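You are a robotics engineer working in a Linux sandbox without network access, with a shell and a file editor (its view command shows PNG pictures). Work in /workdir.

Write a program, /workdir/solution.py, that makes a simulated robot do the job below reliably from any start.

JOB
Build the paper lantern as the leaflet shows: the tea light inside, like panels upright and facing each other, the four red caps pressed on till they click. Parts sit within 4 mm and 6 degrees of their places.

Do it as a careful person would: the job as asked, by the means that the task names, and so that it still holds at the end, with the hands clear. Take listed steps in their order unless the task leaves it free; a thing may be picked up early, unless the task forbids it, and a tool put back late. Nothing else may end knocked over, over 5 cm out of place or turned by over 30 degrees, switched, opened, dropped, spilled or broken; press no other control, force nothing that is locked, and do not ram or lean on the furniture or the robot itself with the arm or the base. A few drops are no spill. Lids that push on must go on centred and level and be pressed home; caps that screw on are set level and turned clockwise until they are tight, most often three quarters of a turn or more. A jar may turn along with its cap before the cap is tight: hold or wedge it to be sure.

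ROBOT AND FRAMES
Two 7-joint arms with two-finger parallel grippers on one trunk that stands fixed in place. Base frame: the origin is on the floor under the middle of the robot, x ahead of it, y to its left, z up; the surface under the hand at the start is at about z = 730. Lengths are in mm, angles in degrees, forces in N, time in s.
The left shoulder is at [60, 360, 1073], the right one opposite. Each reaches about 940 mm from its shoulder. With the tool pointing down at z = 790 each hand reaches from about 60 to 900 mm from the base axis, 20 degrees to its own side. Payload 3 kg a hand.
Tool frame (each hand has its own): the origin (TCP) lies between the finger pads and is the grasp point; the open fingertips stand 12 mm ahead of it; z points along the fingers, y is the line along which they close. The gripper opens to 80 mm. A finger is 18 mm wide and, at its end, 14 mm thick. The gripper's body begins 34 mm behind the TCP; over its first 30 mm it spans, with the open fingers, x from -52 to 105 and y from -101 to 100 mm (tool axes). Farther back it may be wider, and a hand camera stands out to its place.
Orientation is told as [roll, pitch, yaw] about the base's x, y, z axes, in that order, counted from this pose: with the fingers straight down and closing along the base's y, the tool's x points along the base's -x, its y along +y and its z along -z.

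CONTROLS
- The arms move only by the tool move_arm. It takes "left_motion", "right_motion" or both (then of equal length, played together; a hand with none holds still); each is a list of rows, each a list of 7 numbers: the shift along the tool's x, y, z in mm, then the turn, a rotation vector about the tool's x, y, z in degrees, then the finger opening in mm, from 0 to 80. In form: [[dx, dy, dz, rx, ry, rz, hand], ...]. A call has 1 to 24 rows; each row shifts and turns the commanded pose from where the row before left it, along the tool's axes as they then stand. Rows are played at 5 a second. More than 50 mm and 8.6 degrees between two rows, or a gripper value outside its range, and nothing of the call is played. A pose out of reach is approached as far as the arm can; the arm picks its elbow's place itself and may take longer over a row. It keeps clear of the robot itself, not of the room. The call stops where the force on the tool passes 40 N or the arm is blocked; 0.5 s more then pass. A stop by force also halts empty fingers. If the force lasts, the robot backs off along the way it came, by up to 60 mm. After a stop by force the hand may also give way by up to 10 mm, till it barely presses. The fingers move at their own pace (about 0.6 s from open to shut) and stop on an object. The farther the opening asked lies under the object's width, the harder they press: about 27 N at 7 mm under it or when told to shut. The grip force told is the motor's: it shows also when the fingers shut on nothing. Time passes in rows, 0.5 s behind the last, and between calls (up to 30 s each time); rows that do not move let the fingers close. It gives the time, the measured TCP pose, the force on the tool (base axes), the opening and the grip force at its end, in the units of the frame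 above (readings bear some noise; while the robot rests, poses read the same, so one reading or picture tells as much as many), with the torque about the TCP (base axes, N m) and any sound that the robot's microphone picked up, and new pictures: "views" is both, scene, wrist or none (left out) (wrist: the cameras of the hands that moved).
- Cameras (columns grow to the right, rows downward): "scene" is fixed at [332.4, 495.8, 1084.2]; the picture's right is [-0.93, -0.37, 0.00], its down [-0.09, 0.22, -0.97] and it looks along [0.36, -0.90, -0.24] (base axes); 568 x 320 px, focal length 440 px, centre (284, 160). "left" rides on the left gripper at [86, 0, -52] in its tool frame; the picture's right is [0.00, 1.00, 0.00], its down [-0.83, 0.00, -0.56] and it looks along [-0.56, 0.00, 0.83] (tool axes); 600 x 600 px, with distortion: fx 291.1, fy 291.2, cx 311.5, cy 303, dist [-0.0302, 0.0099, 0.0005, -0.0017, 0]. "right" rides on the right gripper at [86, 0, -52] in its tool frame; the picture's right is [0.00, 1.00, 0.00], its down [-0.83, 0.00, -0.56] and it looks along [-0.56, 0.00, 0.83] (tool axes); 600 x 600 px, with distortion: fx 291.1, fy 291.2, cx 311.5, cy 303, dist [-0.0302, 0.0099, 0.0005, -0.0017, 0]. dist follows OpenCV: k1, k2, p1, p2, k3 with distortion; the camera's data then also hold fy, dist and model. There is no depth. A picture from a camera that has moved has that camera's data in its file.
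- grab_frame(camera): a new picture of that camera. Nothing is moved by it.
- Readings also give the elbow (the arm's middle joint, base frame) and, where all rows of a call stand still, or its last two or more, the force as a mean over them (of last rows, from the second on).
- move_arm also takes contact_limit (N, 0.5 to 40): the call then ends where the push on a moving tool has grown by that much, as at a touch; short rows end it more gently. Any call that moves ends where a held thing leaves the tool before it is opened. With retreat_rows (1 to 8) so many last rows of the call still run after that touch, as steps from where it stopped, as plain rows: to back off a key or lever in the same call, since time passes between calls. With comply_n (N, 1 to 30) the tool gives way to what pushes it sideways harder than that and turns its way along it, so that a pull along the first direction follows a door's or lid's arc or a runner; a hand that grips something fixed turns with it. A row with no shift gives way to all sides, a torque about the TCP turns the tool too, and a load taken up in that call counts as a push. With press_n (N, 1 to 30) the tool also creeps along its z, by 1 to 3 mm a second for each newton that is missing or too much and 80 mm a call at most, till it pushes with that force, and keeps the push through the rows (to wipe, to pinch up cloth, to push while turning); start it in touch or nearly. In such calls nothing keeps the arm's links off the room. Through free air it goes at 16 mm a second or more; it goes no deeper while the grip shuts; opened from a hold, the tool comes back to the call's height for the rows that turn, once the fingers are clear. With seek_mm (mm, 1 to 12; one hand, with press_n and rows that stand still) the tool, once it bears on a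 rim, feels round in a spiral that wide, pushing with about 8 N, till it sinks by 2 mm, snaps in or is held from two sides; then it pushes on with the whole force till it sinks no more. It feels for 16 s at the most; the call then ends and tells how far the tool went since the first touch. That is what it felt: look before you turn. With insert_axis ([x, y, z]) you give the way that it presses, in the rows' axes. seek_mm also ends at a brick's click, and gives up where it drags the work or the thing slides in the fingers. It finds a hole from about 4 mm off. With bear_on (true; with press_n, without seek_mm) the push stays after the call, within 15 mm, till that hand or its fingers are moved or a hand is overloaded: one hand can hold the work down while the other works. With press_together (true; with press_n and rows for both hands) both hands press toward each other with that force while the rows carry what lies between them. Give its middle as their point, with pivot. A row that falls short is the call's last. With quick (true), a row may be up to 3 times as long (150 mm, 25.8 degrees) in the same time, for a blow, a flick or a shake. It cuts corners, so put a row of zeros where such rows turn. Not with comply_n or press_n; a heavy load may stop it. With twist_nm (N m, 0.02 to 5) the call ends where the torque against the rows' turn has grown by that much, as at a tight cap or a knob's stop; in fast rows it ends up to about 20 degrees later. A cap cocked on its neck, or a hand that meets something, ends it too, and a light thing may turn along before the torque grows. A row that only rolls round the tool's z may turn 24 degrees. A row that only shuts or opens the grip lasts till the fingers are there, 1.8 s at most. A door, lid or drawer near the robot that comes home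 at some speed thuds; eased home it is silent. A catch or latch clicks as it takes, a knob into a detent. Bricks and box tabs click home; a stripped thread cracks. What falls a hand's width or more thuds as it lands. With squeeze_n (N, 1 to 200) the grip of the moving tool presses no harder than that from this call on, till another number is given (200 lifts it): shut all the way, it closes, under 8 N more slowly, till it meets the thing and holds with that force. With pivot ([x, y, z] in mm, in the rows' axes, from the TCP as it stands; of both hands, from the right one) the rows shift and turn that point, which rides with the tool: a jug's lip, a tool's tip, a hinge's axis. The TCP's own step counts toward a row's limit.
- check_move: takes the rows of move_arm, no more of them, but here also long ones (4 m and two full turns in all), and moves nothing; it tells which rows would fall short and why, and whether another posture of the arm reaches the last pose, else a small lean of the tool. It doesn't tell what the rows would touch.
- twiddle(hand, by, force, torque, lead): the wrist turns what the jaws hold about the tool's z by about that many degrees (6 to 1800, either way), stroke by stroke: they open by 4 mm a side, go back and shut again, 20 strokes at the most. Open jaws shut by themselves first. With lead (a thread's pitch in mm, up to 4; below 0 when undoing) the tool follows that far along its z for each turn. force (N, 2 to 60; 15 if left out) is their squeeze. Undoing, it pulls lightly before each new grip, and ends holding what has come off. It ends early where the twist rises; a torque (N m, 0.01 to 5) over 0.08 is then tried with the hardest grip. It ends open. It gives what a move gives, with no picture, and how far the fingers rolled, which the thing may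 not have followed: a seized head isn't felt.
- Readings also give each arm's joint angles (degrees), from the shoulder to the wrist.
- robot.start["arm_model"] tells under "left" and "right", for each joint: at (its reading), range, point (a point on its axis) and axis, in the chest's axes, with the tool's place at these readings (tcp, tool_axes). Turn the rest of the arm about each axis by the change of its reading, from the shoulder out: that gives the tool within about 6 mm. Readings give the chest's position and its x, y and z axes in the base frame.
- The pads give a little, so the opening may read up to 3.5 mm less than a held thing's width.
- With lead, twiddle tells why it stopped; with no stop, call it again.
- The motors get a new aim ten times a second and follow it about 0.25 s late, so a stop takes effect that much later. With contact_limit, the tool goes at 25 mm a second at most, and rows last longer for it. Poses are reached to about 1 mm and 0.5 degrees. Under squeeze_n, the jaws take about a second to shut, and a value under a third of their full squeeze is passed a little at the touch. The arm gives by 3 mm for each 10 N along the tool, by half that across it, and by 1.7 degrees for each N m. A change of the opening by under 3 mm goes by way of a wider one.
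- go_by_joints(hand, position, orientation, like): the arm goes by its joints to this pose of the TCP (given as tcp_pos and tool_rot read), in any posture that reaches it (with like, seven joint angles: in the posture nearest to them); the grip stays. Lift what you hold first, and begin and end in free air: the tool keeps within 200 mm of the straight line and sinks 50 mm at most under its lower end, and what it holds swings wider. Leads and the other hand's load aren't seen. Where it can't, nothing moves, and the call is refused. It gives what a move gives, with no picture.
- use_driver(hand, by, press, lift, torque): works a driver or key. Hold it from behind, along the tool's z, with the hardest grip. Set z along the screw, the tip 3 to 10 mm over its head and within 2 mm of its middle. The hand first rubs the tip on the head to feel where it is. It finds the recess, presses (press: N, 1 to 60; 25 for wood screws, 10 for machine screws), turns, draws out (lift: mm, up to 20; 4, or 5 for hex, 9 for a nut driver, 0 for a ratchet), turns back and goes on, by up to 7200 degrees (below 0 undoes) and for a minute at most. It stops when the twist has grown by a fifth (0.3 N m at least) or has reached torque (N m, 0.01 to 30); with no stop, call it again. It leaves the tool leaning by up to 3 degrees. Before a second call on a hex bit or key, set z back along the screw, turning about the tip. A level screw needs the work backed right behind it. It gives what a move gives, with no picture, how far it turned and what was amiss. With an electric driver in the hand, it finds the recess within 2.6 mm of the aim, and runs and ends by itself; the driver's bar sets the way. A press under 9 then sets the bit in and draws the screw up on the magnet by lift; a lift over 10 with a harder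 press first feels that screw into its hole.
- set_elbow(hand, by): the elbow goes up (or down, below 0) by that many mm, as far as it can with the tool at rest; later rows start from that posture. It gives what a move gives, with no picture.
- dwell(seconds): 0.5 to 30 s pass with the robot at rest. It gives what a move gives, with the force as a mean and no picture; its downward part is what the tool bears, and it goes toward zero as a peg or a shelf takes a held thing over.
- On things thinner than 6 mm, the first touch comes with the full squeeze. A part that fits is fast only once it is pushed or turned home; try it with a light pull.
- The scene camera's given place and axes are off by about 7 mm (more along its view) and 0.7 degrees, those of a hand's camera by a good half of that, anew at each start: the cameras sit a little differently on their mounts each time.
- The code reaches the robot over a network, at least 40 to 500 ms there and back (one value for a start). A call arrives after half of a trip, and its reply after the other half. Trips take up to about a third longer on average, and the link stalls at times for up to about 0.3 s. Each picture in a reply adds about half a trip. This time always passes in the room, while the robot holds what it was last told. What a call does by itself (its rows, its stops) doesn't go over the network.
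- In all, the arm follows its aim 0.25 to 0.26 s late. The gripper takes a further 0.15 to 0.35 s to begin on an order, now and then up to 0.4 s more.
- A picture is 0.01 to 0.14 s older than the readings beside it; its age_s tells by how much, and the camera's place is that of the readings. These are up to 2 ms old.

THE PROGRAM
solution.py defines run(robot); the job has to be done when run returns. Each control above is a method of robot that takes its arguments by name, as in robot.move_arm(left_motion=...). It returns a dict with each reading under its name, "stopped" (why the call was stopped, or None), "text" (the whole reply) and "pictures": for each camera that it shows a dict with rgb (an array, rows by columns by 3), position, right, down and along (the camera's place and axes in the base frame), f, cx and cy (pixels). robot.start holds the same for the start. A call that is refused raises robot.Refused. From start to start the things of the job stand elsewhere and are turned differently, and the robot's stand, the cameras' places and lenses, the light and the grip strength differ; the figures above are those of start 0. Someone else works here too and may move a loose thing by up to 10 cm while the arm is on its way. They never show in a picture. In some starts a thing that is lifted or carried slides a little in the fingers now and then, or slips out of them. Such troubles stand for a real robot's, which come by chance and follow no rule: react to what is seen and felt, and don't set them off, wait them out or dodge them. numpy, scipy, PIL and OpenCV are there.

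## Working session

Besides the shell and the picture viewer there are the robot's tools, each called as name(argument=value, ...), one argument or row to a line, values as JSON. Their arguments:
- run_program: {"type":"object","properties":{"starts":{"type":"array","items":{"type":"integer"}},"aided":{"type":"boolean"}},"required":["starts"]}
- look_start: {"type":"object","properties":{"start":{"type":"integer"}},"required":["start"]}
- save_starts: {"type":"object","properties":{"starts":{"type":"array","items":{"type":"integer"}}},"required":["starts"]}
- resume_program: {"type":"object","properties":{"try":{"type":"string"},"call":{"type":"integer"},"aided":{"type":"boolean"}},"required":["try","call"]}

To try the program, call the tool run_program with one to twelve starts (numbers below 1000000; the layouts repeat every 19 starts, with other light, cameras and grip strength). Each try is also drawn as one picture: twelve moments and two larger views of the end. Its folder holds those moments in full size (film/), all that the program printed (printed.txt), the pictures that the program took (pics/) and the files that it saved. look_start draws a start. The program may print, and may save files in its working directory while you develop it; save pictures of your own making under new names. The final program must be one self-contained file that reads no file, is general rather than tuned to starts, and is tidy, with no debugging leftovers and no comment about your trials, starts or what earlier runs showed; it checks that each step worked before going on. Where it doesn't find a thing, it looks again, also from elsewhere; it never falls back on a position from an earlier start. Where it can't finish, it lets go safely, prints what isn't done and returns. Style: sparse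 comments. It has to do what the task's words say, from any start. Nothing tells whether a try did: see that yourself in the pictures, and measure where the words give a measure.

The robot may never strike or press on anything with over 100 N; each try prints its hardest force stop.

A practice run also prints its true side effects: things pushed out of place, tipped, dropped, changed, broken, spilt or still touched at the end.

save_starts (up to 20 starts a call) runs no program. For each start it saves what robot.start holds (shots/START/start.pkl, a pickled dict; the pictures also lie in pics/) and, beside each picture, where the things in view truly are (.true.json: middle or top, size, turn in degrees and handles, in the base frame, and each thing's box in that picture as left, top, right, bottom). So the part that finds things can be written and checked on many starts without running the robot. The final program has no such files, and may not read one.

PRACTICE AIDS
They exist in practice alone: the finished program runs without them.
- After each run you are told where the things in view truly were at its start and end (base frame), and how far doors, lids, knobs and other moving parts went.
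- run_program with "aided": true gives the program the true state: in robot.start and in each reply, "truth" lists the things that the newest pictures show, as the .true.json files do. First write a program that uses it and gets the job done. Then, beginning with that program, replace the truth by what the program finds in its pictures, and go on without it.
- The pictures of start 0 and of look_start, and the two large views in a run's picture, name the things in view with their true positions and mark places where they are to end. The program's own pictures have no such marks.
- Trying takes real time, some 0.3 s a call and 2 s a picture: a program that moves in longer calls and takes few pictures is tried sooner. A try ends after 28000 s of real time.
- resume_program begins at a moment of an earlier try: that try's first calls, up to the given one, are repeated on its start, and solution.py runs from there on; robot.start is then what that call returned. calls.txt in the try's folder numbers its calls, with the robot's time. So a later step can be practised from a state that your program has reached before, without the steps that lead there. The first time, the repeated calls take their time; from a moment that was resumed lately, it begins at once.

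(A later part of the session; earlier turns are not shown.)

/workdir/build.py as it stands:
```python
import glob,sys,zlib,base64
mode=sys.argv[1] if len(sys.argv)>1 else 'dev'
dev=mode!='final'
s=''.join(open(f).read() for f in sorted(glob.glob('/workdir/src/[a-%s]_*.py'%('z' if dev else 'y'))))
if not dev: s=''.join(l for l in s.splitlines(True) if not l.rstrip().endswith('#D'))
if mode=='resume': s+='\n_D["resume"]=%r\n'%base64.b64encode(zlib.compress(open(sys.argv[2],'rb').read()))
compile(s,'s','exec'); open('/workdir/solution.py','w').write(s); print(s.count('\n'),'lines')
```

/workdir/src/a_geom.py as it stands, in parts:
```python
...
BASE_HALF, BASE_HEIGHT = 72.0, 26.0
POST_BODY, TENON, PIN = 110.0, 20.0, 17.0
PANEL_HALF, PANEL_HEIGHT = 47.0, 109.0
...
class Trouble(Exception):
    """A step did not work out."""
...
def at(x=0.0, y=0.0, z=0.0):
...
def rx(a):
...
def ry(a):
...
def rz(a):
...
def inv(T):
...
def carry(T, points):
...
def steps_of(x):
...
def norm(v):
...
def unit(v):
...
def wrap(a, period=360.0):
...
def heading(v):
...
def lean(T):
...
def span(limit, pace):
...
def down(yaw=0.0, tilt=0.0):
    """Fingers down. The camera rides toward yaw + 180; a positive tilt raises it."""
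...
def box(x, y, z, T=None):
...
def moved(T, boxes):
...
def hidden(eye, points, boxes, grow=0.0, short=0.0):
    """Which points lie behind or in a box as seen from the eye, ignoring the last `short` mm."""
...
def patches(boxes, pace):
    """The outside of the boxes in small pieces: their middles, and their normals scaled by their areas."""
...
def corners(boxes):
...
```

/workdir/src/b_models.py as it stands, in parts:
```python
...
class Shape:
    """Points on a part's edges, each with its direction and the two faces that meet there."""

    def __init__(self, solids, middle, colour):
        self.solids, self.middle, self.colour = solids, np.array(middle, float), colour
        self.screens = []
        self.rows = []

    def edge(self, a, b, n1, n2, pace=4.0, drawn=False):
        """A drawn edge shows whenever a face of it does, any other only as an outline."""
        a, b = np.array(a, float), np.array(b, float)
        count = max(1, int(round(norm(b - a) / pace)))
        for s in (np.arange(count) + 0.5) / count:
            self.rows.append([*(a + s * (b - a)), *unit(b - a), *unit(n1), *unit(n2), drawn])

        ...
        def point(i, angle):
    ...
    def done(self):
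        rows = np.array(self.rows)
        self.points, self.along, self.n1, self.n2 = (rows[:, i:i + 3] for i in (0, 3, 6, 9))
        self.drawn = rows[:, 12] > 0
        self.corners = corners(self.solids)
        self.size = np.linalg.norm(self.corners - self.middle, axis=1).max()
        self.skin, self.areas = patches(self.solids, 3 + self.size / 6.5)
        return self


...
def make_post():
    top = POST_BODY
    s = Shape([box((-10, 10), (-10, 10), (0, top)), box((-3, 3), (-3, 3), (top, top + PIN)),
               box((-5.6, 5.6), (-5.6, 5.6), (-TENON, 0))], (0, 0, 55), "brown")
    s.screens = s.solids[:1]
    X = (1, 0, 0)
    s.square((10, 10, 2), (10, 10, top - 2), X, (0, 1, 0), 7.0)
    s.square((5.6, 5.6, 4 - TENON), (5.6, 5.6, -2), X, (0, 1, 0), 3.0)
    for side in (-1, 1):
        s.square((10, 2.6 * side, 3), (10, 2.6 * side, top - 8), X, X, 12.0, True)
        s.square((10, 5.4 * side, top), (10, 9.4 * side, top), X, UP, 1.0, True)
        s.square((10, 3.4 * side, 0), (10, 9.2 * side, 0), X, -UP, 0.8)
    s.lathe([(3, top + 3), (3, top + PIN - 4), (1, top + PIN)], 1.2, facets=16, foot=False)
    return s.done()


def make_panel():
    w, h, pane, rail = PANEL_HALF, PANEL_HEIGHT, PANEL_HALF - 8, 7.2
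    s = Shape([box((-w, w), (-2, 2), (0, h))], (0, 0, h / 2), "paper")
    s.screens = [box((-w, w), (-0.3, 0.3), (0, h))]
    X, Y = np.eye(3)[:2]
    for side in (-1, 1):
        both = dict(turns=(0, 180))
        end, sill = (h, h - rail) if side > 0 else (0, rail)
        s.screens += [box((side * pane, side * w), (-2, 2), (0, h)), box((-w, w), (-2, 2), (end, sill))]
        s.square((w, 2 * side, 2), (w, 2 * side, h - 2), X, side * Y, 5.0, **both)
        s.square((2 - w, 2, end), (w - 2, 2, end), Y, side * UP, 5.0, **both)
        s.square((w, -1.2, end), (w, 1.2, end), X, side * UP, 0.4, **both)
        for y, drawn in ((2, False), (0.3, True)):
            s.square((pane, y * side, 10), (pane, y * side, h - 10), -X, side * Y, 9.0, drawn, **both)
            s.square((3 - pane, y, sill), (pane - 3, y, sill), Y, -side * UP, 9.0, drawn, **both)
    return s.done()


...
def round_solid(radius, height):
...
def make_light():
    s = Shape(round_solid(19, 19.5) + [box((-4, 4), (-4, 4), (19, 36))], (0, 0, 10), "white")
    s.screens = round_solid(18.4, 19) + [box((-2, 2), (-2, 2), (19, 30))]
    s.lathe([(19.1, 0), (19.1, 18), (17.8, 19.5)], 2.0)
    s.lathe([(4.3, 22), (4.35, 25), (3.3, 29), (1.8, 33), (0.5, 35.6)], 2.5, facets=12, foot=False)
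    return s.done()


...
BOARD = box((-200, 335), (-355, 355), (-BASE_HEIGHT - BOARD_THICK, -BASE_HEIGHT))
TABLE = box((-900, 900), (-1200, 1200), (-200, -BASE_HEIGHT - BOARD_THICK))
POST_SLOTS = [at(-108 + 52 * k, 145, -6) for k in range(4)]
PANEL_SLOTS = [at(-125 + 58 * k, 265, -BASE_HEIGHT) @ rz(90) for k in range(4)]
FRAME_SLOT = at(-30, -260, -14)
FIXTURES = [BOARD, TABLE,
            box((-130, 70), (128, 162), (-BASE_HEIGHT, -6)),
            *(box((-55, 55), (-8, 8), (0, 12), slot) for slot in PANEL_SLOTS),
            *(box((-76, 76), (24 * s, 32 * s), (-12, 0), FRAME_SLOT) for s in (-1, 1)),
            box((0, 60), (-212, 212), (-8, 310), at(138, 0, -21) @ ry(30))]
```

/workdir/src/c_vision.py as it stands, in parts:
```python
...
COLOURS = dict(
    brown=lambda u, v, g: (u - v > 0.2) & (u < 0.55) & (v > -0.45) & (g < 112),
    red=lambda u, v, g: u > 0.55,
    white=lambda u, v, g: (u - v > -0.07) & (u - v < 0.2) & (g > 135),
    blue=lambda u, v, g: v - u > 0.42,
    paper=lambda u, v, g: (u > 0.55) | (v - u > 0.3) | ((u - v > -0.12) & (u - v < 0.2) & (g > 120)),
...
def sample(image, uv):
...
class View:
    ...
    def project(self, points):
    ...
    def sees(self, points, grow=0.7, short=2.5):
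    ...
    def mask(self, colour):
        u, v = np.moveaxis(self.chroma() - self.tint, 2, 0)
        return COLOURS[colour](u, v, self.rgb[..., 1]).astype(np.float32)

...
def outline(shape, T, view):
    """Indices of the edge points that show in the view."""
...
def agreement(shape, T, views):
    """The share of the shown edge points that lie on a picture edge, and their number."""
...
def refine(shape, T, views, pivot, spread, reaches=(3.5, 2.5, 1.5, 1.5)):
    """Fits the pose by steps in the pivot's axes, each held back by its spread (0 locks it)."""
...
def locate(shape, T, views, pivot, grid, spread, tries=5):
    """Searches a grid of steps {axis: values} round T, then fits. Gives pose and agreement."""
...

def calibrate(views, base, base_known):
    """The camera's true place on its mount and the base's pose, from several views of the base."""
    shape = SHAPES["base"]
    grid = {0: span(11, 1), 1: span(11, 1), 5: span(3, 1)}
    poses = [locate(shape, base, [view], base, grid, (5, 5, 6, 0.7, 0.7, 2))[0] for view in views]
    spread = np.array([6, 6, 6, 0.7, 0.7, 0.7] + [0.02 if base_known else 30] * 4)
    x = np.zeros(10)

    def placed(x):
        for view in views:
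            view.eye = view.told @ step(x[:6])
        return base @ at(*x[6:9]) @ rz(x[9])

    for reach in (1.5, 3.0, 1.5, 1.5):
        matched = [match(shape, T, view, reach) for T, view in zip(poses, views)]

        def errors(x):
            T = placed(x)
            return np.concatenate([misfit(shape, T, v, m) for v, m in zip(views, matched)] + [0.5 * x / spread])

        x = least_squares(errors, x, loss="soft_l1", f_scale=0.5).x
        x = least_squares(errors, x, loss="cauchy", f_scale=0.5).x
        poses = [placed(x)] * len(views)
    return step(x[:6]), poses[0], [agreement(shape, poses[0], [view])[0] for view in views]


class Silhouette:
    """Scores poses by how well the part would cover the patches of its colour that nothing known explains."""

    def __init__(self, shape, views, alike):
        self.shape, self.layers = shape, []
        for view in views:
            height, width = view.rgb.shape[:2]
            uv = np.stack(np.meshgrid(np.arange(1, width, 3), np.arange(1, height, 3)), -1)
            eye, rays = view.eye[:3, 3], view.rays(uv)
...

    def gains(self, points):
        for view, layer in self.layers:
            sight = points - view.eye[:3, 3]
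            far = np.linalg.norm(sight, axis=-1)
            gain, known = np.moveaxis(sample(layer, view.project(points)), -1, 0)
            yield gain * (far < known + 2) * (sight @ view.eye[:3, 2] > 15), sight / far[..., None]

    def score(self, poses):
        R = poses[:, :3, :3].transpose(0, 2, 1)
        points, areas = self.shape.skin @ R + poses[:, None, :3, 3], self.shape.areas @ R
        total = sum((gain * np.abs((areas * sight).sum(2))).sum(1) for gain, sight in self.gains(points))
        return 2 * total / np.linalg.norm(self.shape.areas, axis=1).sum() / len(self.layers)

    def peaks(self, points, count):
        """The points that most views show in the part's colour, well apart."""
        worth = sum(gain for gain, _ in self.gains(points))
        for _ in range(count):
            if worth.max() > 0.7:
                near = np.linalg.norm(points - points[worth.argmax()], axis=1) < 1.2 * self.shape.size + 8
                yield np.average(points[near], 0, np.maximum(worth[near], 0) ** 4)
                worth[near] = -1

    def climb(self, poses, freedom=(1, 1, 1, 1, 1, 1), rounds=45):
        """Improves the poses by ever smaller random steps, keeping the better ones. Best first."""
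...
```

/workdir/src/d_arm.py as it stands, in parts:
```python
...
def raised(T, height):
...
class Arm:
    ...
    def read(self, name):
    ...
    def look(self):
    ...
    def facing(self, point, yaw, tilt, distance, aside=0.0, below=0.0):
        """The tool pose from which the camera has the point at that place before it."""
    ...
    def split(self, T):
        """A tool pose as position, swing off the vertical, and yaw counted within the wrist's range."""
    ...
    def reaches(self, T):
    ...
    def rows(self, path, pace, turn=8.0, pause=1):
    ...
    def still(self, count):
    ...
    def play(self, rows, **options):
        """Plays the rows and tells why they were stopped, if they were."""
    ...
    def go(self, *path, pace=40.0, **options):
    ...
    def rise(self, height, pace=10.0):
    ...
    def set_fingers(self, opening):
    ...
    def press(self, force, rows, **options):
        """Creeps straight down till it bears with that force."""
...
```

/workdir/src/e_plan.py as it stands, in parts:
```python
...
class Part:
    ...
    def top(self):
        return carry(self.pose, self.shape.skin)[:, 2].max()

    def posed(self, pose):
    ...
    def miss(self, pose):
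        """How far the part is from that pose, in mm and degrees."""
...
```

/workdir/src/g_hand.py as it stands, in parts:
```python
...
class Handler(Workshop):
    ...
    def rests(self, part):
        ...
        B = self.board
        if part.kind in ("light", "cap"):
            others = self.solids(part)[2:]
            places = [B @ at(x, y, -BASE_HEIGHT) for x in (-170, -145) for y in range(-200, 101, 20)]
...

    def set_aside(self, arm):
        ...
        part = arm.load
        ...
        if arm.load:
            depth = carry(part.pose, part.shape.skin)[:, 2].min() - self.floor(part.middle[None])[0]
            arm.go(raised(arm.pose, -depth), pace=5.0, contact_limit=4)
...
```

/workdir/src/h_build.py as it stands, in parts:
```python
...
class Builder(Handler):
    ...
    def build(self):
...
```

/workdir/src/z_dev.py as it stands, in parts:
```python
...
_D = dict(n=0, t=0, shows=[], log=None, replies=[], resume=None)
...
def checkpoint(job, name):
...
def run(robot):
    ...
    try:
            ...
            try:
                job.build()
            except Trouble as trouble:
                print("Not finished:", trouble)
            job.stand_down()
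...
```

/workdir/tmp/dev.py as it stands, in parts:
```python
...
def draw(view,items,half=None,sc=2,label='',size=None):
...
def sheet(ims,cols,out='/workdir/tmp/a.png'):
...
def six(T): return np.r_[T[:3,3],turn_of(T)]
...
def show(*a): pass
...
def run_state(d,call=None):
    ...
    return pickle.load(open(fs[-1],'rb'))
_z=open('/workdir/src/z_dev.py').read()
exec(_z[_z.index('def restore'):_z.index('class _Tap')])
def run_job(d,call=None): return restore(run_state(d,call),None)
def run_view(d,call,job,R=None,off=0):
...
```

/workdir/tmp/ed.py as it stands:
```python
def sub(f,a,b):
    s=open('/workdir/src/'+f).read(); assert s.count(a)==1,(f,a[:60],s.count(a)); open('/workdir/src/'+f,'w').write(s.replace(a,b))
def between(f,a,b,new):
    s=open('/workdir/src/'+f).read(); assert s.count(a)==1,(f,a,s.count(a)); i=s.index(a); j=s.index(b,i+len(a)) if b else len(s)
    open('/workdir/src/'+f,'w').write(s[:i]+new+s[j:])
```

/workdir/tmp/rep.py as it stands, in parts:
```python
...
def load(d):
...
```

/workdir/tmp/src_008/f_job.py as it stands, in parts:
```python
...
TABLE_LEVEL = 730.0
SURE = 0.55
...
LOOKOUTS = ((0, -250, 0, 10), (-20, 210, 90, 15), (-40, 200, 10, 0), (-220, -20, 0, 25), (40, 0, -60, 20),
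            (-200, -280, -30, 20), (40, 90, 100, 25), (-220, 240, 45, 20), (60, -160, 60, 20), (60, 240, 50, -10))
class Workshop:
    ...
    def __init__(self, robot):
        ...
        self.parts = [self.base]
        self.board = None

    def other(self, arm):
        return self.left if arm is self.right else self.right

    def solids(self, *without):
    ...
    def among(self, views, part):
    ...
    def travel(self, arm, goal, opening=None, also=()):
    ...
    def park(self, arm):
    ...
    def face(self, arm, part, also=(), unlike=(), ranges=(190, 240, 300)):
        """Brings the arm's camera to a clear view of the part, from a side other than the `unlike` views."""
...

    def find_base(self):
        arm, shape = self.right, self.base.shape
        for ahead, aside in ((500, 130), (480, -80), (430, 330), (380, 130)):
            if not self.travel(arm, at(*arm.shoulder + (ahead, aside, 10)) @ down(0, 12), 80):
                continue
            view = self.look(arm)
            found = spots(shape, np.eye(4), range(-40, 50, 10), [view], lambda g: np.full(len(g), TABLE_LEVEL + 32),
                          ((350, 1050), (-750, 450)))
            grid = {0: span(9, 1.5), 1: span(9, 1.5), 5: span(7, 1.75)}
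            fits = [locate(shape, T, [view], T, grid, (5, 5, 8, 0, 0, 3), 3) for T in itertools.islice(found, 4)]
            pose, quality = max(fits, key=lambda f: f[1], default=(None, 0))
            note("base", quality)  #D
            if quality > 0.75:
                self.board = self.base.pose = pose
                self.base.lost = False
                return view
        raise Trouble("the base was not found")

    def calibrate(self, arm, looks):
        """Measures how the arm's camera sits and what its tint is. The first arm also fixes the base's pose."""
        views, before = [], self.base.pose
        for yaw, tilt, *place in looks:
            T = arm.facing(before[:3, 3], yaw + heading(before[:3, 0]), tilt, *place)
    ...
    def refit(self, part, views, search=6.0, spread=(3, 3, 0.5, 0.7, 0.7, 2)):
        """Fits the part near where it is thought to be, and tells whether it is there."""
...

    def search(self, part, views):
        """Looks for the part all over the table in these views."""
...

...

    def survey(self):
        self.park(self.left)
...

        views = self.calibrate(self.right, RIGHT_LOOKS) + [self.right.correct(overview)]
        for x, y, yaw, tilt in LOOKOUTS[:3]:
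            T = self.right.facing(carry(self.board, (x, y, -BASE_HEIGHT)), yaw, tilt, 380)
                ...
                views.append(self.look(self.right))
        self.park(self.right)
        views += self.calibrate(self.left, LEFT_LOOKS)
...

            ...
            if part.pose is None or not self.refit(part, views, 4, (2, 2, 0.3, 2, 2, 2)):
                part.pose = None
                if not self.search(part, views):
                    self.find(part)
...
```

View /workdir/tmp/a.png

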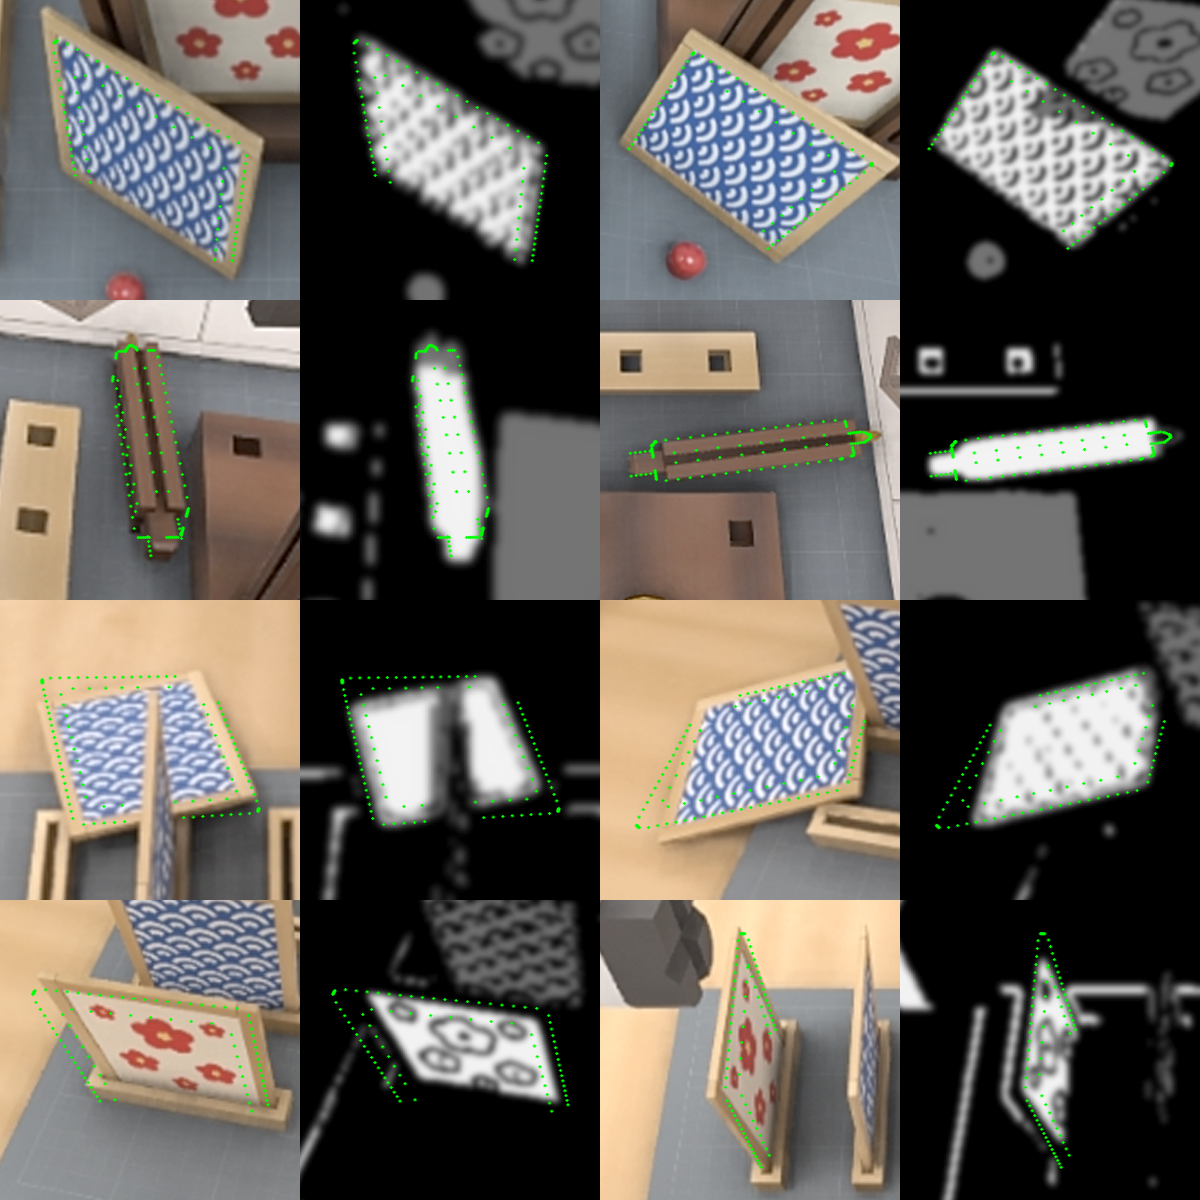

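```bash
cd /workdir && python3 - <<'E'
exec(open('/workdir/tmp/ed.py').read())
between('b_models.py','    def __init__(self, solids, middle, colour):','    def edge(','''    def __init__(self, solids, middle, colour, coloured=None):
        self.solids, self.middle, self.colour = solids, np.array(middle, float), colour
        self.corners = corners(solids)
        self.size = np.linalg.norm(self.corners - self.middle, axis=1).max()
        self.skin, self.areas = patches(coloured or solids, 3 + self.size / 9)
        self.screens = []
        self.rows = []

''')
sub('b_models.py','''        self.corners = corners(self.solids)
        self.size = np.linalg.norm(self.corners - self.middle, axis=1).max()
        self.skin, self.areas = patches(self.solids, 3 + self.size / 6.5)
''','')
between('b_models.py','''    s = Shape([box((-10, 10), (-10, 10), (0, top))''','    X = (1, 0, 0)','''    wood = [box((-10, 10), (-10, 10), (0, top)), box((-5.6, 5.6), (-5.6, 5.6), (-TENON, 0))]
    s = Shape(wood + [box((-3, 3), (-3, 3), (top, top + PIN))], (0, 0, 55), "brown", wood)
    s.screens = wood[:1]
''')
sub('b_models.py','(0, 0, h / 2), "paper")','(0, 0, h / 2), "paper",\n              [box((-pane, pane), (-0.3, 0.3), (rail, h - rail))])')
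sub('b_models.py','''(19, 36))], (0, 0, 10), "white")''','''(19, 36))], (0, 0, 10), "white", round_solid(19, 19.5))''')
sub('e_plan.py','self.shape.skin)[:, 2].max()','self.shape.corners)[:, 2].max()')
sub('g_hand.py','part.shape.skin)[:, 2].min()','part.shape.corners)[:, 2].min()')
sub('z_dev.py','''            try:
                job.build()
''','''            try:
                globals().get("experiment", Builder.build)(job)
''')
s=open('/workdir/build.py').read()
s=s.replace("compile(s,","for f in sys.argv[3:] if mode=='resume' else sys.argv[2:]: s+=open(f).read()\ncompile(s,")
open('/workdir/build.py','w').write(s)
E
mkdir -p exp; cat > exp/e1.py <<'E'

def experiment(job):
    arm = job.right; B = job.board
    part = job.panels[0]
    def F(): 
        arm.play(arm.still(4)); return np.array(arm.read("wrist_force"))
    for depth in (8, 14, 22, 28):
        T = part.pose @ rz(0) @ at(0, 0, PANEL_HEIGHT - depth) @ down()
        if not arm.reaches(T): T = T @ rz(180)
        if depth == 8: job.travel(arm, raised(T, 40), 20)
        arm.go(T, pace=8.0); arm.set_fingers(0); F()
        print("depth", depth, "gap", arm.gap, arm.read("gripper_force"))
        arm.set_fingers(20)
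    T = at(0, 0, 20) @ T
    arm.go(T, pace=8.0); arm.set_fingers(0)
    arm.load, arm.hold = part, inv(arm.pose) @ part.pose
    arm.rise(30)
    job.robot_dwell = arm.robot.dwell(seconds=6); print("F", job.robot_dwell["right_wrist_force"])
    goal = B @ at(-95, -130, -BASE_HEIGHT + 3) @ rz(90) @ rx(-20)
    for g in (goal, goal @ rz(180)):
        if arm.reaches(g @ inv(arm.hold)) and job.travel(arm, raised(g, 20) @ inv(arm.hold)):
            arm.go(g @ inv(arm.hold), pace=5.0, contact_limit=4); break
    arm.load = None; arm.set_fingers(80); arm.rise(120)
    part.pose = B @ at(-95, -130, -BASE_HEIGHT + 2) @ rz(90) @ rx(-90)
    views = []
    for _ in range(3):
        if job.face(arm, part, unlike=views): views.append(job.look(arm))
    checkpoint(job, "")
    print(_D["n"])
E
ls runs/009_start20/check* | head -8; grep "PICK" runs/009_start20/log.txt | head -7 | cut -c1-100;  ls runs/009_start25/check* | head -8; grep "PICK" runs/009_start25/log.txt | head -7 | cut -c1-100
```

```text
runs/009_start20/check_0045.pkl
runs/009_start20/check_0049.pkl
runs/009_start20/check_0089.pkl
runs/009_start20/check_0114.pkl
runs/009_start20/check_0144.pkl
runs/009_start20/check_0169.pkl
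runs/009_start20/check_0196.pkl
runs/009_start20/check_0236.pkl
46 66s PICK tea light right 1.05 (518.1 -352.5 759.8 -3.6 1.8 0.4) 51 (704.7 -179.6 784.9 0.0 -0.0 1
56 106s PICK tea light right 0.50 (561.5 -400.0 760.5 0.1 1.3 0.2) 51 (704.7 -179.6 784.9 0.0 -0.0 1
90 147s PICK post right 1.12 (753.7 -34.5 853.9 -0.1 0.2 -0.1) 33 (756.5 -231.8 859.9 -0.0 -0.0 -0.2
115 180s PICK post right 1.21 (701.5 -34.6 854.2 0.1 -0.0 0.0) 33 (652.5 -231.4 859.9 -0.0 -0.0 -0.2
145 219s PICK post right 1.48 (649.2 -34.7 854.2 0.3 -0.2 1.2) 33 (756.9 -127.8 859.9 -0.0 -0.0 -0.2
170 252s PICK post right 3.05 (597.4 -35.0 853.8 0.4 0.2 1.4) 33 (652.9 -127.4 859.9 0.0 -0.0 89.8)
197 287s PICK blossom panel right 8.31 (700.4 85.2 838.5 0.1 2.0 89.3) 17 (652.8 -179.3 864.9 0.0 -0
runs/009_start25/check_0045.pkl
runs/009_start25/check_0075.pkl
runs/009_start25/check_0096.pkl
runs/009_start25/check_0124.pkl
runs/009_start25/check_0149.pkl
runs/009_start25/check_0171.pkl
runs/009_start25/check_0209.pkl
runs/009_start25/check_0242.pkl
46 67s PICK tea light right 2.53 (516.7 125.0 761.7 6.1 -1.2 14.8) 51 (705.2 -179.3 785.7 0.0 -0.0 1
76 136s PICK post right 1.12 (752.8 -34.2 855.1 0.2 -0.1 0.2) 33 (757.3 -231.2 860.7 0.0 -0.0 0.2)
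97 166s PICK post right 1.23 (700.6 -34.1 855.0 0.1 -0.2 0.0) 33 (653.3 -231.5 860.7 0.0 -0.0 0.2)
125 202s PICK post right 1.43 (648.6 -34.1 855.0 -0.1 -0.1 0.6) 33 (757.0 -127.2 860.7 0.0 -0.0 0.2)
150 234s PICK post right 3.01 (596.7 -34.3 854.9 -0.0 0.0 0.4) 33 (653.0 -127.5 860.7 0.0 0.0 90.2)
172 266s PICK blossom panel right 9.23 (699.4 86.3 839.7 0.0 2.5 90.1) 17 (653.5 -179.2 865.7 0.0 -0
210 324s PICK blossom panel right 4.29 (583.1 85.4 839.7 0.1 2.2 89.6) 17 (757.8 -179.4 865.7 0.0 0.
```

```bash
cd /workdir && sed -i 's/at(-95, -130/at(-85, -75/g' exp/e1.py && python3 build.py resume runs/009_start25/check_0171.pkl exp/e1.py
```

```text
1753 lines
```

resume_program(
  try="009_start25",
  call=171,
)

```text
start 25: the program ran to its end; ended at 334 s after 38 calls; force stops 0; side effects: none; picture: runs/010_start25/film.png
truly, at the start (base frame, mm): battery tea light middle [517.0, 126.0, 757.0], turned -123.0 degrees; lantern post middle [597.0, -35.0, 813.0], turned -90.0 degrees; lantern post middle [649.0, -35.0, 813.0], turned -90.0 degrees; lantern post middle [701.0, -35.0, 813.0], turned -90.0 degrees; lantern post middle [753.0, -35.0, 813.0], turned -90.0 degrees; red blossom paper panel middle [581.0, 85.0, 793.0], turned -90.0 degrees; red blossom paper panel middle [697.0, 85.0, 793.0], turned -90.0 degrees; blue wave paper panel middle [639.0, 85.0, 793.0], turned -90.0 degrees; blue wave paper panel middle [755.0, 85.0, 793.0], turned -90.0 degrees; lantern top frame middle [675.0, -440.0, 755.0], turned -90.0 degrees; red lantern cap middle [460.0, -162.0, 739.0], turned 4.0 degrees; red lantern cap middle [548.0, -433.0, 748.0], turned 103.0 degrees; red lantern cap middle [652.0, -287.0, 748.0], turned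 -80.0 degrees; red lantern cap middle [537.0, -166.0, 748.0], turned 25.0 degrees; lantern base middle [705.0, -180.0, 755.0], turned -90.0 degrees; lantern board middle [772.0, -180.0, 744.0], turned -90.0 degrees
truly, at the end (base frame, mm): battery tea light middle [705.0, -179.0, 783.0], turned -123.0 degrees; lantern post middle [653.0, -128.0, 819.0], turned 0.0 degrees; lantern post middle [757.0, -128.0, 819.0], turned -90.0 degrees; lantern post middle [653.0, -232.0, 819.0], turned -90.0 degrees; lantern post middle [757.0, -232.0, 819.0], turned -90.0 degrees; red blossom paper panel middle [563.0, -257.0, 741.0], turned -90.0 degrees; red blossom paper panel middle [697.0, 85.0, 793.0], turned -90.0 degrees; blue wave paper panel middle [639.0, 85.0, 793.0], turned -90.0 degrees; blue wave paper panel middle [755.0, 85.0, 793.0], turned -90.0 degrees; lantern top frame middle [675.0, -440.0, 755.0], turned -90.0 degrees; red lantern cap middle [460.0, -162.0, 739.0], turned 4.0 degrees; red lantern cap middle [548.0, -433.0, 748.0], turned 103.0 degrees; red lantern cap middle [652.0, -287.0, 748.0], turned -80.0 degrees; red lantern cap middle [537.0, -166.0, 748.0], turned 25.0 degrees
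depth 8 gap 3.7 40.3
depth 14 gap 3.4 40.4
depth 22 gap 3.8 39.5
depth 28 gap 3.5 40.1
F [-0.1, 0.5, 0.2]
207
undone ['the blossom panels', 'the wave panels', 'the top frame', 'the caps']
```

```bash
cd /workdir && python3 - <<'E'
exec(open('/workdir/tmp/ed.py').read())
sub('c_vision.py','''        return COLOURS[colour](u, v, self.rgb[..., 1]).astype(np.float32)''','''        mask = COLOURS[colour](u, v, self.rgb[..., 1]).astype(np.float32)
        return cv2.morphologyEx(mask, cv2.MORPH_CLOSE, np.ones((3, 3)))''')
sub('b_models.py','''FIXTURES = [BOARD, TABLE,''','''LEAFLET = box((0, 60), (-212, 212), (-8, 310), at(138, 0, -21) @ ry(30))
BACKDROP = box((280, 300), (-1200, 1200), (-200, 900))
FIXTURES = [BOARD, TABLE, LEAFLET,''')
sub('b_models.py','''for s in (-1, 1)),
            box((0, 60), (-212, 212), (-8, 310), at(138, 0, -21) @ ry(30))]''','''for s in (-1, 1))]''')
sub('c_vision.py','''class Silhouette:''','''PAPER = np.array([[(x, 0, PANEL_HEIGHT / 2 + z) for x in span(36, 1)] for z in span(44, 1)])


def paper_in(view, pose):
    """A panel's print, straightened, without its shading and blank where it is hidden."""
    points = carry(pose, PAPER)
    seen = view.sees(points.reshape(-1, 3), 2.0).reshape(points.shape[:2]).astype(np.float32)
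    shade = np.log(sample(view.rgb[..., 1], view.project(points)) + 10) * seen
    return (shade - cv2.GaussianBlur(shade, (0, 0), 7) / (cv2.GaussianBlur(seen, (0, 0), 7) + 1e-6)) * seen


def likeness(a, b):
    """How alike two straightened prints are, from either face."""
    a = a[3:-3, 3:-3]
    return max(cv2.matchTemplate(np.ascontiguousarray(c), a, cv2.TM_CCORR).max() for c in (b, b[:, ::-1])) / (
        norm(a) * norm(b) + 1e-6)


class Silhouette:''')
between('f_job.py','    def find_base(self):','    def calibrate(','''    def find_base(self):
        arm, shape = self.right, self.base.shape
        points = np.mgrid[350:1050:8, -750:450:8, TABLE_LEVEL + 32:TABLE_LEVEL + 33].reshape(3, -1).T
        grid = {0: span(9, 1.5), 1: span(9, 1.5), 5: span(7, 1.75)}
        for ahead, aside in ((500, 130), (480, -80), (430, 330), (380, 130)):
            if not self.travel(arm, at(*arm.shoulder + (ahead, aside, 10)) @ down(0, 12), 80):
                continue
            view = self.look(arm)
            silhouette = Silhouette(shape, [view], [])
            for peak in silhouette.peaks(points, 8):
                poses = np.array([at(*peak - shape.middle) @ rz(yaw) for yaw in span(40, 2)])
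                T = silhouette.climb(poses, (1, 1, 0, 0, 0, 1))[0][0]
                T = T @ rz(wrap(heading(T[:3, 0]), 90) - heading(T[:3, 0]))
                pose, quality = locate(shape, T, [view], T, grid, (5, 5, 8, 0, 0, 3), 3)
                note("base", quality)  #D
                if quality > 0.75:
                    self.board = self.base.pose = pose
                    self.base.lost = False
                    return view
        raise Trouble("the base was not found")

''')
between('f_job.py','    def search(self','    def survey(self','''    def search(self, part, views, near=None, standing=False):
        """The part's likely poses with their agreement, all over the table or near a point."""
        shape, views = part.shape, self.among(views, part)
        wooden = shape.colour == "brown"
        unlike = [other for other in self.parts if other is part or (other.shape.colour == "brown") != wooden]
        alike = moved(self.board, [LEAFLET, BACKDROP]) + self.solids(*unlike)[len(FIXTURES):]
        silhouette = Silhouette(shape, views, alike)
        points = carry(self.board, np.mgrid[-400:200:7, -520:520:7, -30:130:9].reshape(3, -1).T)
        for peak in silhouette.peaks(points, 5) if near is None else [near]:
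            if standing:
                poses = np.array([at(*peak) @ rz(yaw) for yaw in range(0, 90, 2)])
            else:
                poses = at(*peak) @ steps_of(np.c_[np.zeros((500, 3)), Rotation.random(500, 0).as_rotvec(degrees=True)])
            poses, fills = silhouette.climb(poses @ at(*-shape.middle), (1, 1, 1, not standing, not standing, 1))
            if fills[0] > 0.03:
                yield self.best_fit(part, poses[fills > 0.6 * fills[0]], views, standing)

    def best_fit(self, part, poses, views, standing):
        """Fits the edges from each distinct pose, and the opposite one, and keeps the best."""
        shape, fits, tried = part.shape, [], []
        middle = at(*shape.middle)
        if not standing:
            poses = [T @ middle @ rx(turn) @ inv(middle) for T in poses for turn in (0, 180)]
        for T in poses:
            if len(tried) < (3 if standing else 24) and all(
                    np.greater(part.posed(T).miss(other), (3, 400 / (shape.size + 8))).any() for other in tried):
                tried.append(T)
                pivot = at(*carry(T, shape.middle))
                spread = (4, 4, 4, 1, 1, 4) if standing else (4, 4, 4, 8, 8, 8)
                T = locate(shape, T, views, pivot, {axis: span(4, 2) for axis in range(3)}, spread, 1)[0]
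                T = refine(shape, T, views, pivot, spread)
                fits.append((T, agreement(shape, T, views)[0]))
        pose, quality = max(fits, key=lambda fit: fit[1] + 0.03 * (lean(fit[0]) < 10))
        note("search", part.name, carry(pose, shape.middle), pose[:3, 2], quality, sorted((round(f[1], 2), round(lean(f[0]))) for f in fits)[::-1][:5])  #D
        show(part, pose, views)  #D
        return pose, quality

    def examine(self, part):
        """Measures the part's pose closely from several sides, and tells whether it is there."""
        views = []
        for _ in range(3):
            if self.face(self.right, part, views, (part.shape.size + 130, 240, 300)):
                views.append(self.look(self.right))
        for pose, quality in self.search(part, views, part.middle) if views else ():
            if quality >= SURE:
                part.pose, part.lost = pose, False
                if part.kind == "panel":
                    self.tell_top(part, views)
                return True
        return False

    def tell_top(self, panel, views):
        """Turns the panel's pose over if its print shows that it is the other way up."""
        papers = [paper_in(view, panel.pose) for view in self.among(views, panel)]
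        same, flipped = (np.sum(np.sort([likeness(paper[::way], known) for paper in papers
                                         for known in self.prints[panel.name]])[-3:]) for way in (1, -1))
        note("top", same / 3, flipped / 3)  #D
        if flipped > same:
            panel.pose = panel.pose @ at(0, 0, PANEL_HEIGHT) @ rx(180)

    def look_out(self, x, y, yaw, tilt):
        T = self.right.facing(carry(self.board, (x, y, -BASE_HEIGHT)), yaw, tilt, 380)
        return [self.look(self.right)] if self.right.reaches(T) and self.travel(self.right, T, 80) else []

    def find(self, part):
        """Looks where the part was, then from more and more places, till it is found."""
        self.park(self.left)
        if part.pose is not None and self.examine(part):
            return
        part.pose, part.lost, views = None, True, []
        for count, lookout in enumerate(LOOKOUTS, 1):
            views += self.look_out(*lookout)
            if views and count in (5, len(LOOKOUTS)):
                for part.pose, _ in sorted(self.search(part, views), key=lambda fit: -fit[1])[:3]:
                    if self.examine(part):
                        return
                part.pose = None
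        raise Trouble(f"the {part.name} was not found")

''')
between('f_job.py','''        for x, y, yaw, tilt in LOOKOUTS[:3]:''','''        self.park(self.right)''','''        for lookout in LOOKOUTS[:3]:
            views += self.look_out(*lookout)
''')
between('f_job.py','''                part.pose = None
                if not self.search(part, views):''',None,'''                fits = self.search(part, views, standing=True)
                part.pose = next((pose for pose, quality in fits if quality >= SURE), None)
                part.lost = part.pose is None
        for panel in self.panels:
            self.read_print(panel, views)
        note([(p.name, six(inv(self.base.pose) @ p.pose)) for p in self.parts if not p.lost])  #D

    def read_print(self, panel, views):
        """Names an upright panel by its colour, and remembers how its print looks."""
        if panel.lost:
            raise Trouble("a panel is missing from its rack")
        points, views = carry(panel.pose, PAPER[::4, ::4].reshape(-1, 3)), self.among(views, panel)
        shares = {"red": 0.0, "blue": 0.0}
        for view, colour in itertools.product(views, shares):
            squareness = (unit(view.eye[:3, 3] - panel.middle) @ panel.pose[:3, 1]) ** 2
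            shares[colour] += squareness * sample(view.mask(colour), view.project(points))[view.sees(points)].sum()
        panel.name = "blossom panel" if shares["red"] > shares["blue"] else "wave panel"
        self.prints[panel.name] += [paper_in(view, panel.pose) for view in views]
''')
sub('f_job.py','''        self.board = None

    def other''','''        self.board = None
        self.prints = collections.defaultdict(list)

    def other''')
sub('g_hand.py','self.solids(part)[2:]','self.solids(part)[2:]')
E
cat > tmp/t15.py <<'E'
exec(open('/workdir/tmp/dev.py').read())
def grabs(R,a,b): return [i for i in range(a,b) if R[i][0]=='grab_frame']
def learn(d,job):
    R=load_replies(d); j0=run_job(d,0); j0.board=j0.base.pose; n=run_state(d,0)['n']
    j0.prints=collections.defaultdict(list); vs=[run_view(d,c,j0,R) for c in grabs(R,0,n)]
    for p in j0.panels: j0.read_print(p,vs)
    job.prints=j0.prints; return j0,vs
def note(*a): print('     ',*a)
if __name__=='__main__':
  CASES=[('009_start19',383,412,'wave panel',(662,-236,784)),('009_start26',196,226,'post',(772,-185,750)),('007_start1',313,345,'wave panel',(619,182,747)),('009_start23',285,318,'blossom panel',(579,-16,793))]
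  ims=[]
  for d,a,b,name,true in CASES:
    d='/workdir/runs/'+d; R=load_replies(d); job=run_job(d,a); job.board=job.base.pose; learn(d,job)
    slots=[job.board@s for s in PANEL_SLOTS+POST_SLOTS]
    part=next(p for p in job.parts if p.name==name and not p.seat and (p.pose is None or p.lost or min(norm((p.pose-s)[:3,3]) for s in slots)>15))
    part.pose=None; sh=part.shape; print(d,true)
    views=[run_view(d,c,job,R) for c in grabs(R,a,b)][:5]
    t=time.time(); fits=list(job.search(part,views)); print(time.time()-t)
    part.pose=best=max(fits,key=lambda f:f[1])[0]
    if part.kind=='panel': job.tell_top(part,views); print(part.pose[:3,2])
    for v in sorted(job.among(views,part),key=lambda v:-len(outline(sh,best,v)))[:2]: ims.append(draw(v,[(sh,best)],size=250))
  sheet(ims,4)
E
python3 tmp/t15.py | sed 's/np.float64//g'
```

```text
/workdir/runs/009_start19 (662, -236, 784)
      search wave panel [ 662.57 -234.75  784.91] [ 0.56  0.83 -0.  ] 0.8365063703513012 [((0.84), 90), ((0.84), 90), ((0.84), 90), ((0.84), 90), ((0.83), 90)]
      search wave panel [ 655.37 -239.16  796.84] [ 0.16 -0.16  0.97] 0.49151276163603996 [((0.49), 167), ((0.49), 13), ((0.47), 161), ((0.47), 19), ((0.42), 120)]
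      search wave panel [ 307.38 -504.51  854.26] [-0.2   0.88 -0.43] 0.49929930648069826 [((0.5), 116), ((0.5), 64), ((0.35), 114), ((0.35), 66), ((0.33), 110)]
      search wave panel [305.32 -96.04 841.17] [0.36 0.5  0.79] 0.38567557187197626 [((0.39), 38), ((0.38), 142), ((0.29), 139), ((0.29), 41), ((0.27), 110)]
16.669729232788086
      top 0.4524276 0.7535364
[-0.56 -0.83  0.  ]
/workdir/runs/009_start26 (772, -185, 750)
      search post [ 771.97 -184.4   750.61] [0.99 0.11 0.01] 0.8489758652579721 [((0.85), 89), ((0.85), 89), ((0.85), 89), ((0.85), 89), ((0.85), 89)]
      search post [586.83 -24.45 781.61] [-0.03  0.88 -0.47] 0.5682215563256252 [((0.57), 118), ((0.52), 124), ((0.52), 121), ((0.51), 119), ((0.51), 117)]
      search post [700.34 -42.89 760.19] [ 0.09  0.19 -0.98] 0.5873979041581584 [((0.59), 168), ((0.54), 174), ((0.54), 168), ((0.52), 120), ((0.51), 60)]
      search post [ 752.84 -187.29  802.99] [0.55 0.05 0.83] 0.4566661296531282 [((0.46), 33), ((0.43), 62), ((0.42), 115), ((0.41), 145), ((0.41), 68)]
      search post [579.43 -38.38 744.18] [-0.08 -0.56 -0.83] 0.6176837963701698 [((0.62), 146), ((0.61), 30), ((0.59), 102), ((0.57), 113), ((0.57), 40)]
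19.4495747089386
/workdir/runs/007_start1 (619, 182, 747)
      search wave panel [619.79 183.43 747.65] [-0.3   0.93 -0.23] 0.7540165702538506 [((0.75), 103), ((0.75), 77), ((0.7), 101), ((0.7), 79), ((0.69), 101)]
      search wave panel [577.6  110.57 833.31] [-0.62  0.15  0.77] 0.5152988001525006 [((0.52), 39), ((0.51), 141), ((0.5), 157), ((0.5), 57), ((0.49), 123)]
      search wave panel [608.98 135.73 790.72] [ 0.23 -0.92  0.31] 0.48843075770368116 [((0.49), 145), ((0.49), 72), ((0.48), 145), ((0.48), 108), ((0.48), 35)]
      search wave panel [ 844.44 -114.99  903.17] [-0.95 -0.07  0.3 ] 0.29502730773577657 [((0.3), 72), ((0.29), 108), ((0.27), 129), ((0.27), 51), ((0.26), 16)]
19.216885089874268
      top 0.6993606 0.4595257
[-0.3   0.93 -0.23]
/workdir/runs/009_start23 (579, -16, 793)
      search blossom panel [578.05 -15.97 793.67] [-0.  0.  1.] 0.8700274736260353 [((0.87), 180), ((0.87), 180), ((0.87), 180), ((0.87), 180), ((0.87), 0)]
      search blossom panel [591.78   0.62 753.81] [-0.  1.  0.] 0.45434719865623385 [((0.45), 90), ((0.45), 90), ((0.43), 129), ((0.43), 51), ((0.42), 166)]
      search blossom panel [579.47 -28.99 808.64] [ 0.21 -0.91  0.35] 0.42393852769440094 [((0.42), 149), ((0.42), 110), ((0.42), 69), ((0.42), 31), ((0.38), 126)]
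14.711997509002686
      top 0.9682457 0.0873911
[-0.  0.  1.]
```

View /workdir/tmp/a.png

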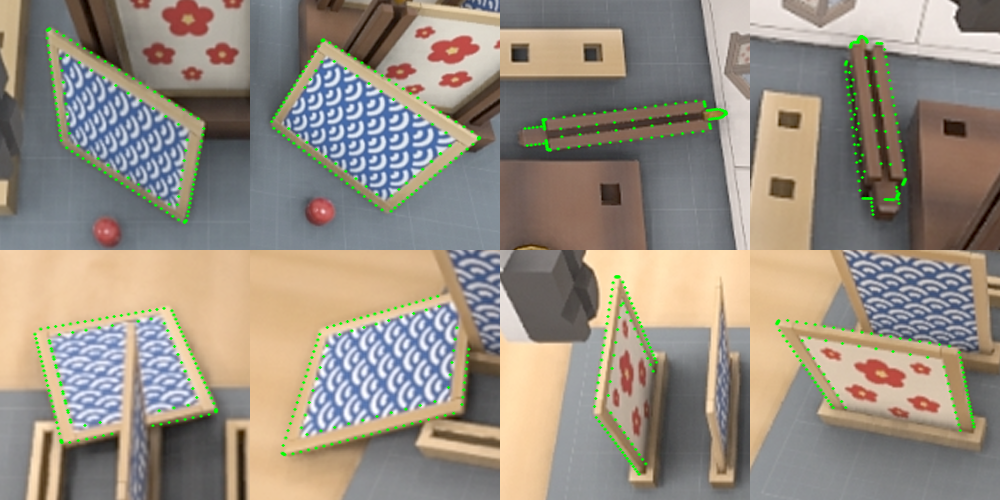

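```bash
cd /workdir && python3 - <<'E'
exec(open('/workdir/tmp/ed.py').read())
sub('f_job.py','''+= [paper_in(view, panel.pose) for view in views]''','''+= sorted((paper_in(view, panel.pose) for view in views), key=norm)[-3:]''')
between('c_vision.py','    def gains(self','    def peaks','''    def gains(self, points):
        """Per view: what each point adds to the score, whether it shows, and the line of sight."""
        for view, layer in self.layers:
            sight = points - view.eye[:3, 3]
            far = np.linalg.norm(sight, axis=-1)
            gain, known = np.moveaxis(sample(layer, view.project(points)), -1, 0)
            shows = (far < known + 2) & (sight @ view.eye[:3, 2] > 15)
            yield gain * shows, shows, sight / far[..., None]

    def score(self, poses, of_shown=False):
        R = poses[:, :3, :3].transpose(0, 2, 1)
        points, areas = self.shape.skin @ R + poses[:, None, :3, 3], self.shape.areas @ R
        total = shown = 0
        for gain, shows, sight in self.gains(points):
            area = np.abs((areas * sight).sum(2))
            total, shown = total + (gain * area).sum(1), shown + (shows * area).sum(1)
        return total / (shown + 1 if of_shown else np.abs(self.shape.areas).sum() * len(self.layers) / 2)

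''')
sub('c_vision.py','for gain, _ in self.gains','for gain, _, _ in self.gains')
between('f_job.py','''            if fills[0] > 0.03:''','    def best_fit','''            poses = list(poses[fills > max(0.03, 0.6 * fills[0])])
            if poses or near is not None:
                pose, quality = self.best_fit(part, [part.pose] * (near is not None) + poses, views, standing)
                cover = silhouette.score(pose[None], of_shown=True)[0]
                note("cover", cover)  #D
                if cover > -0.05:
                    yield pose, quality

''')
E
cat > tmp/patch.py <<'E'
# patch.py ORIG_RUN CKPT OUT: adds prints to an old checkpoint
exec(open('/workdir/tmp/t15.py').read().split("if __name__")[0])
class J: pass
j=J(); learn(sys.argv[1],j); D=pickle.load(open(sys.argv[2],'rb')); D['job']['prints']=dict(j.prints); D['job'].pop('robot_dwell',0); pickle.dump(D,open(sys.argv[3],'wb'))
E
python3 tmp/patch.py runs/009_start25 runs/010_start25/check_0207.pkl tmp/c207.pkl; tail -4 runs/010_start25/calls.txt | cut -c1-100; wc -l runs/010_start25/calls.txt
cat > exp/e2.py <<'E'

def experiment(job):
    arm = job.right; B = job.board
    part = job.panels[0]
    def F(n=5):
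        arm.play(arm.still(n)); return np.array(arm.read("wrist_force"))
    def where(tag):
        job.face(arm, part, ranges=(200,)); ok = job.refit(part, [job.look(arm)], 30, (5, 5, 0.3, 0.3, 0.3, 6))
        print(tag, ok, carry(inv(B), part.middle), heading(part.pose[:3, 2]))
    print(job.examine(part), part.middle, part.pose[:3, 2], part.pose[:3, 1])
    def rub(p, force, d, opening):
        T = at(*p) @ at(0, 0, 12) @ down()
        job.travel(arm, raised(T, 15), opening); arm.go(raised(T, 2), pace=5.0, contact_limit=3)
        arm.press(force, 10); print(" z", arm.pose[2, 3] - T[2, 3], F())
        for _ in range(3):
            arm.play(arm.rows([at(*d) @ arm.pose], 2.0, pause=0), press_n=force)
            print("  F", arm.read("wrist_force"), arm.pose[:3, 3])
        arm.rise(40)
    rub(carry(B, (-150, -180, -BASE_HEIGHT)), 8, (0, -8, 0), 10)
    rub(part.middle + (0, 0, 2), 8, (-8, 0, 0), 72)
    where("dragged")
    rub(part.middle + (0, 0, 2), 3, (8, 0, 0), 72)
    where("dragged")
E
python3 build.py resume tmp/c207.pkl exp/e2.py
```

```text
206 329.4 s move_arm
207 329.6 s grab_frame
208 329.9 s check_move
209 334.3 s move_arm
209 runs/010_start25/calls.txt
1823 lines
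```

resume_program(
  try="010_start25",
  call=207,
)

```text
start 25: the program ran to its end; ended at 402 s after 45 calls; force stops 1, the hardest at 40 N; side effects: none; picture: runs/011_start25/film.png
truly, at the start (base frame, mm): battery tea light middle [517.0, 126.0, 757.0], turned -123.0 degrees; lantern post middle [597.0, -35.0, 813.0], turned -90.0 degrees; lantern post middle [649.0, -35.0, 813.0], turned -90.0 degrees; lantern post middle [701.0, -35.0, 813.0], turned -90.0 degrees; lantern post middle [753.0, -35.0, 813.0], turned -90.0 degrees; red blossom paper panel middle [581.0, 85.0, 793.0], turned -90.0 degrees; red blossom paper panel middle [697.0, 85.0, 793.0], turned -90.0 degrees; blue wave paper panel middle [639.0, 85.0, 793.0], turned -90.0 degrees; blue wave paper panel middle [755.0, 85.0, 793.0], turned -90.0 degrees; lantern top frame middle [675.0, -440.0, 755.0], turned -90.0 degrees; red lantern cap middle [460.0, -162.0, 739.0], turned 4.0 degrees; red lantern cap middle [548.0, -433.0, 748.0], turned 103.0 degrees; red lantern cap middle [652.0, -287.0, 748.0], turned -80.0 degrees; red lantern cap middle [537.0, -166.0, 748.0], turned 25.0 degrees; lantern base middle [705.0, -180.0, 755.0], turned -90.0 degrees; lantern board middle [772.0, -180.0, 744.0], turned -90.0 degrees
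truly, at the end (base frame, mm): battery tea light middle [705.0, -179.0, 783.0], turned -123.0 degrees; lantern post middle [653.0, -128.0, 819.0], turned 0.0 degrees; lantern post middle [757.0, -128.0, 819.0], turned -90.0 degrees; lantern post middle [653.0, -232.0, 819.0], turned -90.0 degrees; lantern post middle [757.0, -232.0, 819.0], turned -90.0 degrees; red blossom paper panel middle [560.0, -258.0, 741.0], turned -90.0 degrees; red blossom paper panel middle [697.0, 85.0, 793.0], turned -90.0 degrees; blue wave paper panel middle [639.0, 85.0, 793.0], turned -90.0 degrees; blue wave paper panel middle [756.0, 85.0, 793.0], turned -90.0 degrees; lantern top frame middle [675.0, -440.0, 755.0], turned -90.0 degrees; red lantern cap middle [460.0, -162.0, 739.0], turned 4.0 degrees; red lantern cap middle [548.0, -433.0, 748.0], turned 103.0 degrees; red lantern cap middle [652.0, -287.0, 748.0], turned -80.0 degrees; red lantern cap middle [537.0, -166.0, 748.0], turned 25.0 degrees
True [ 564.23 -256.22  740.61] [-1.   -0.01  0.  ] [-0.   -0.01 -1.  ]
 z 0.7973253543145802 [-0.9  0.7 -0.3]
  F [-1.2, 7.0, 9.5] [ 556.  -364.5  751.3]
  F [-1.1, 5.7, 7.2] [ 556.5 -374.   751.1]
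  F [-1.3, 6.5, 6.7] [ 556.6 -381.1  751.4]
 z 0.5907741863871934 [-3.4 -1.1 11. ]
  F [3.7, 0.2, 5.6] [ 558.  -258.   755.2]
  F [4.0, 0.5, 7.9] [ 549.8 -257.9  755.2]
  F [6.7, -0.3, 8.8] [ 542.5 -257.8  755.3]
dragged True [-154.01  -76.46  -24.47] -179.6993143181746
 z 0.8674062276635368 [ 0.  -0.2  3.1]
  F [-2.1, -0.4, 3.4] [ 560.1 -257.5  755.2]
  F [-2.0, 0.0, 3.4] [ 568.4 -257.   755.3]
  F [-2.2, -0.2, 3.5] [ 576.7 -257.4  755.1]
dragged True [-142.85  -78.09  -24.68] -179.73057683320337
undone ['the blossom panels', 'the wave panels', 'the top frame', 'the caps']
```

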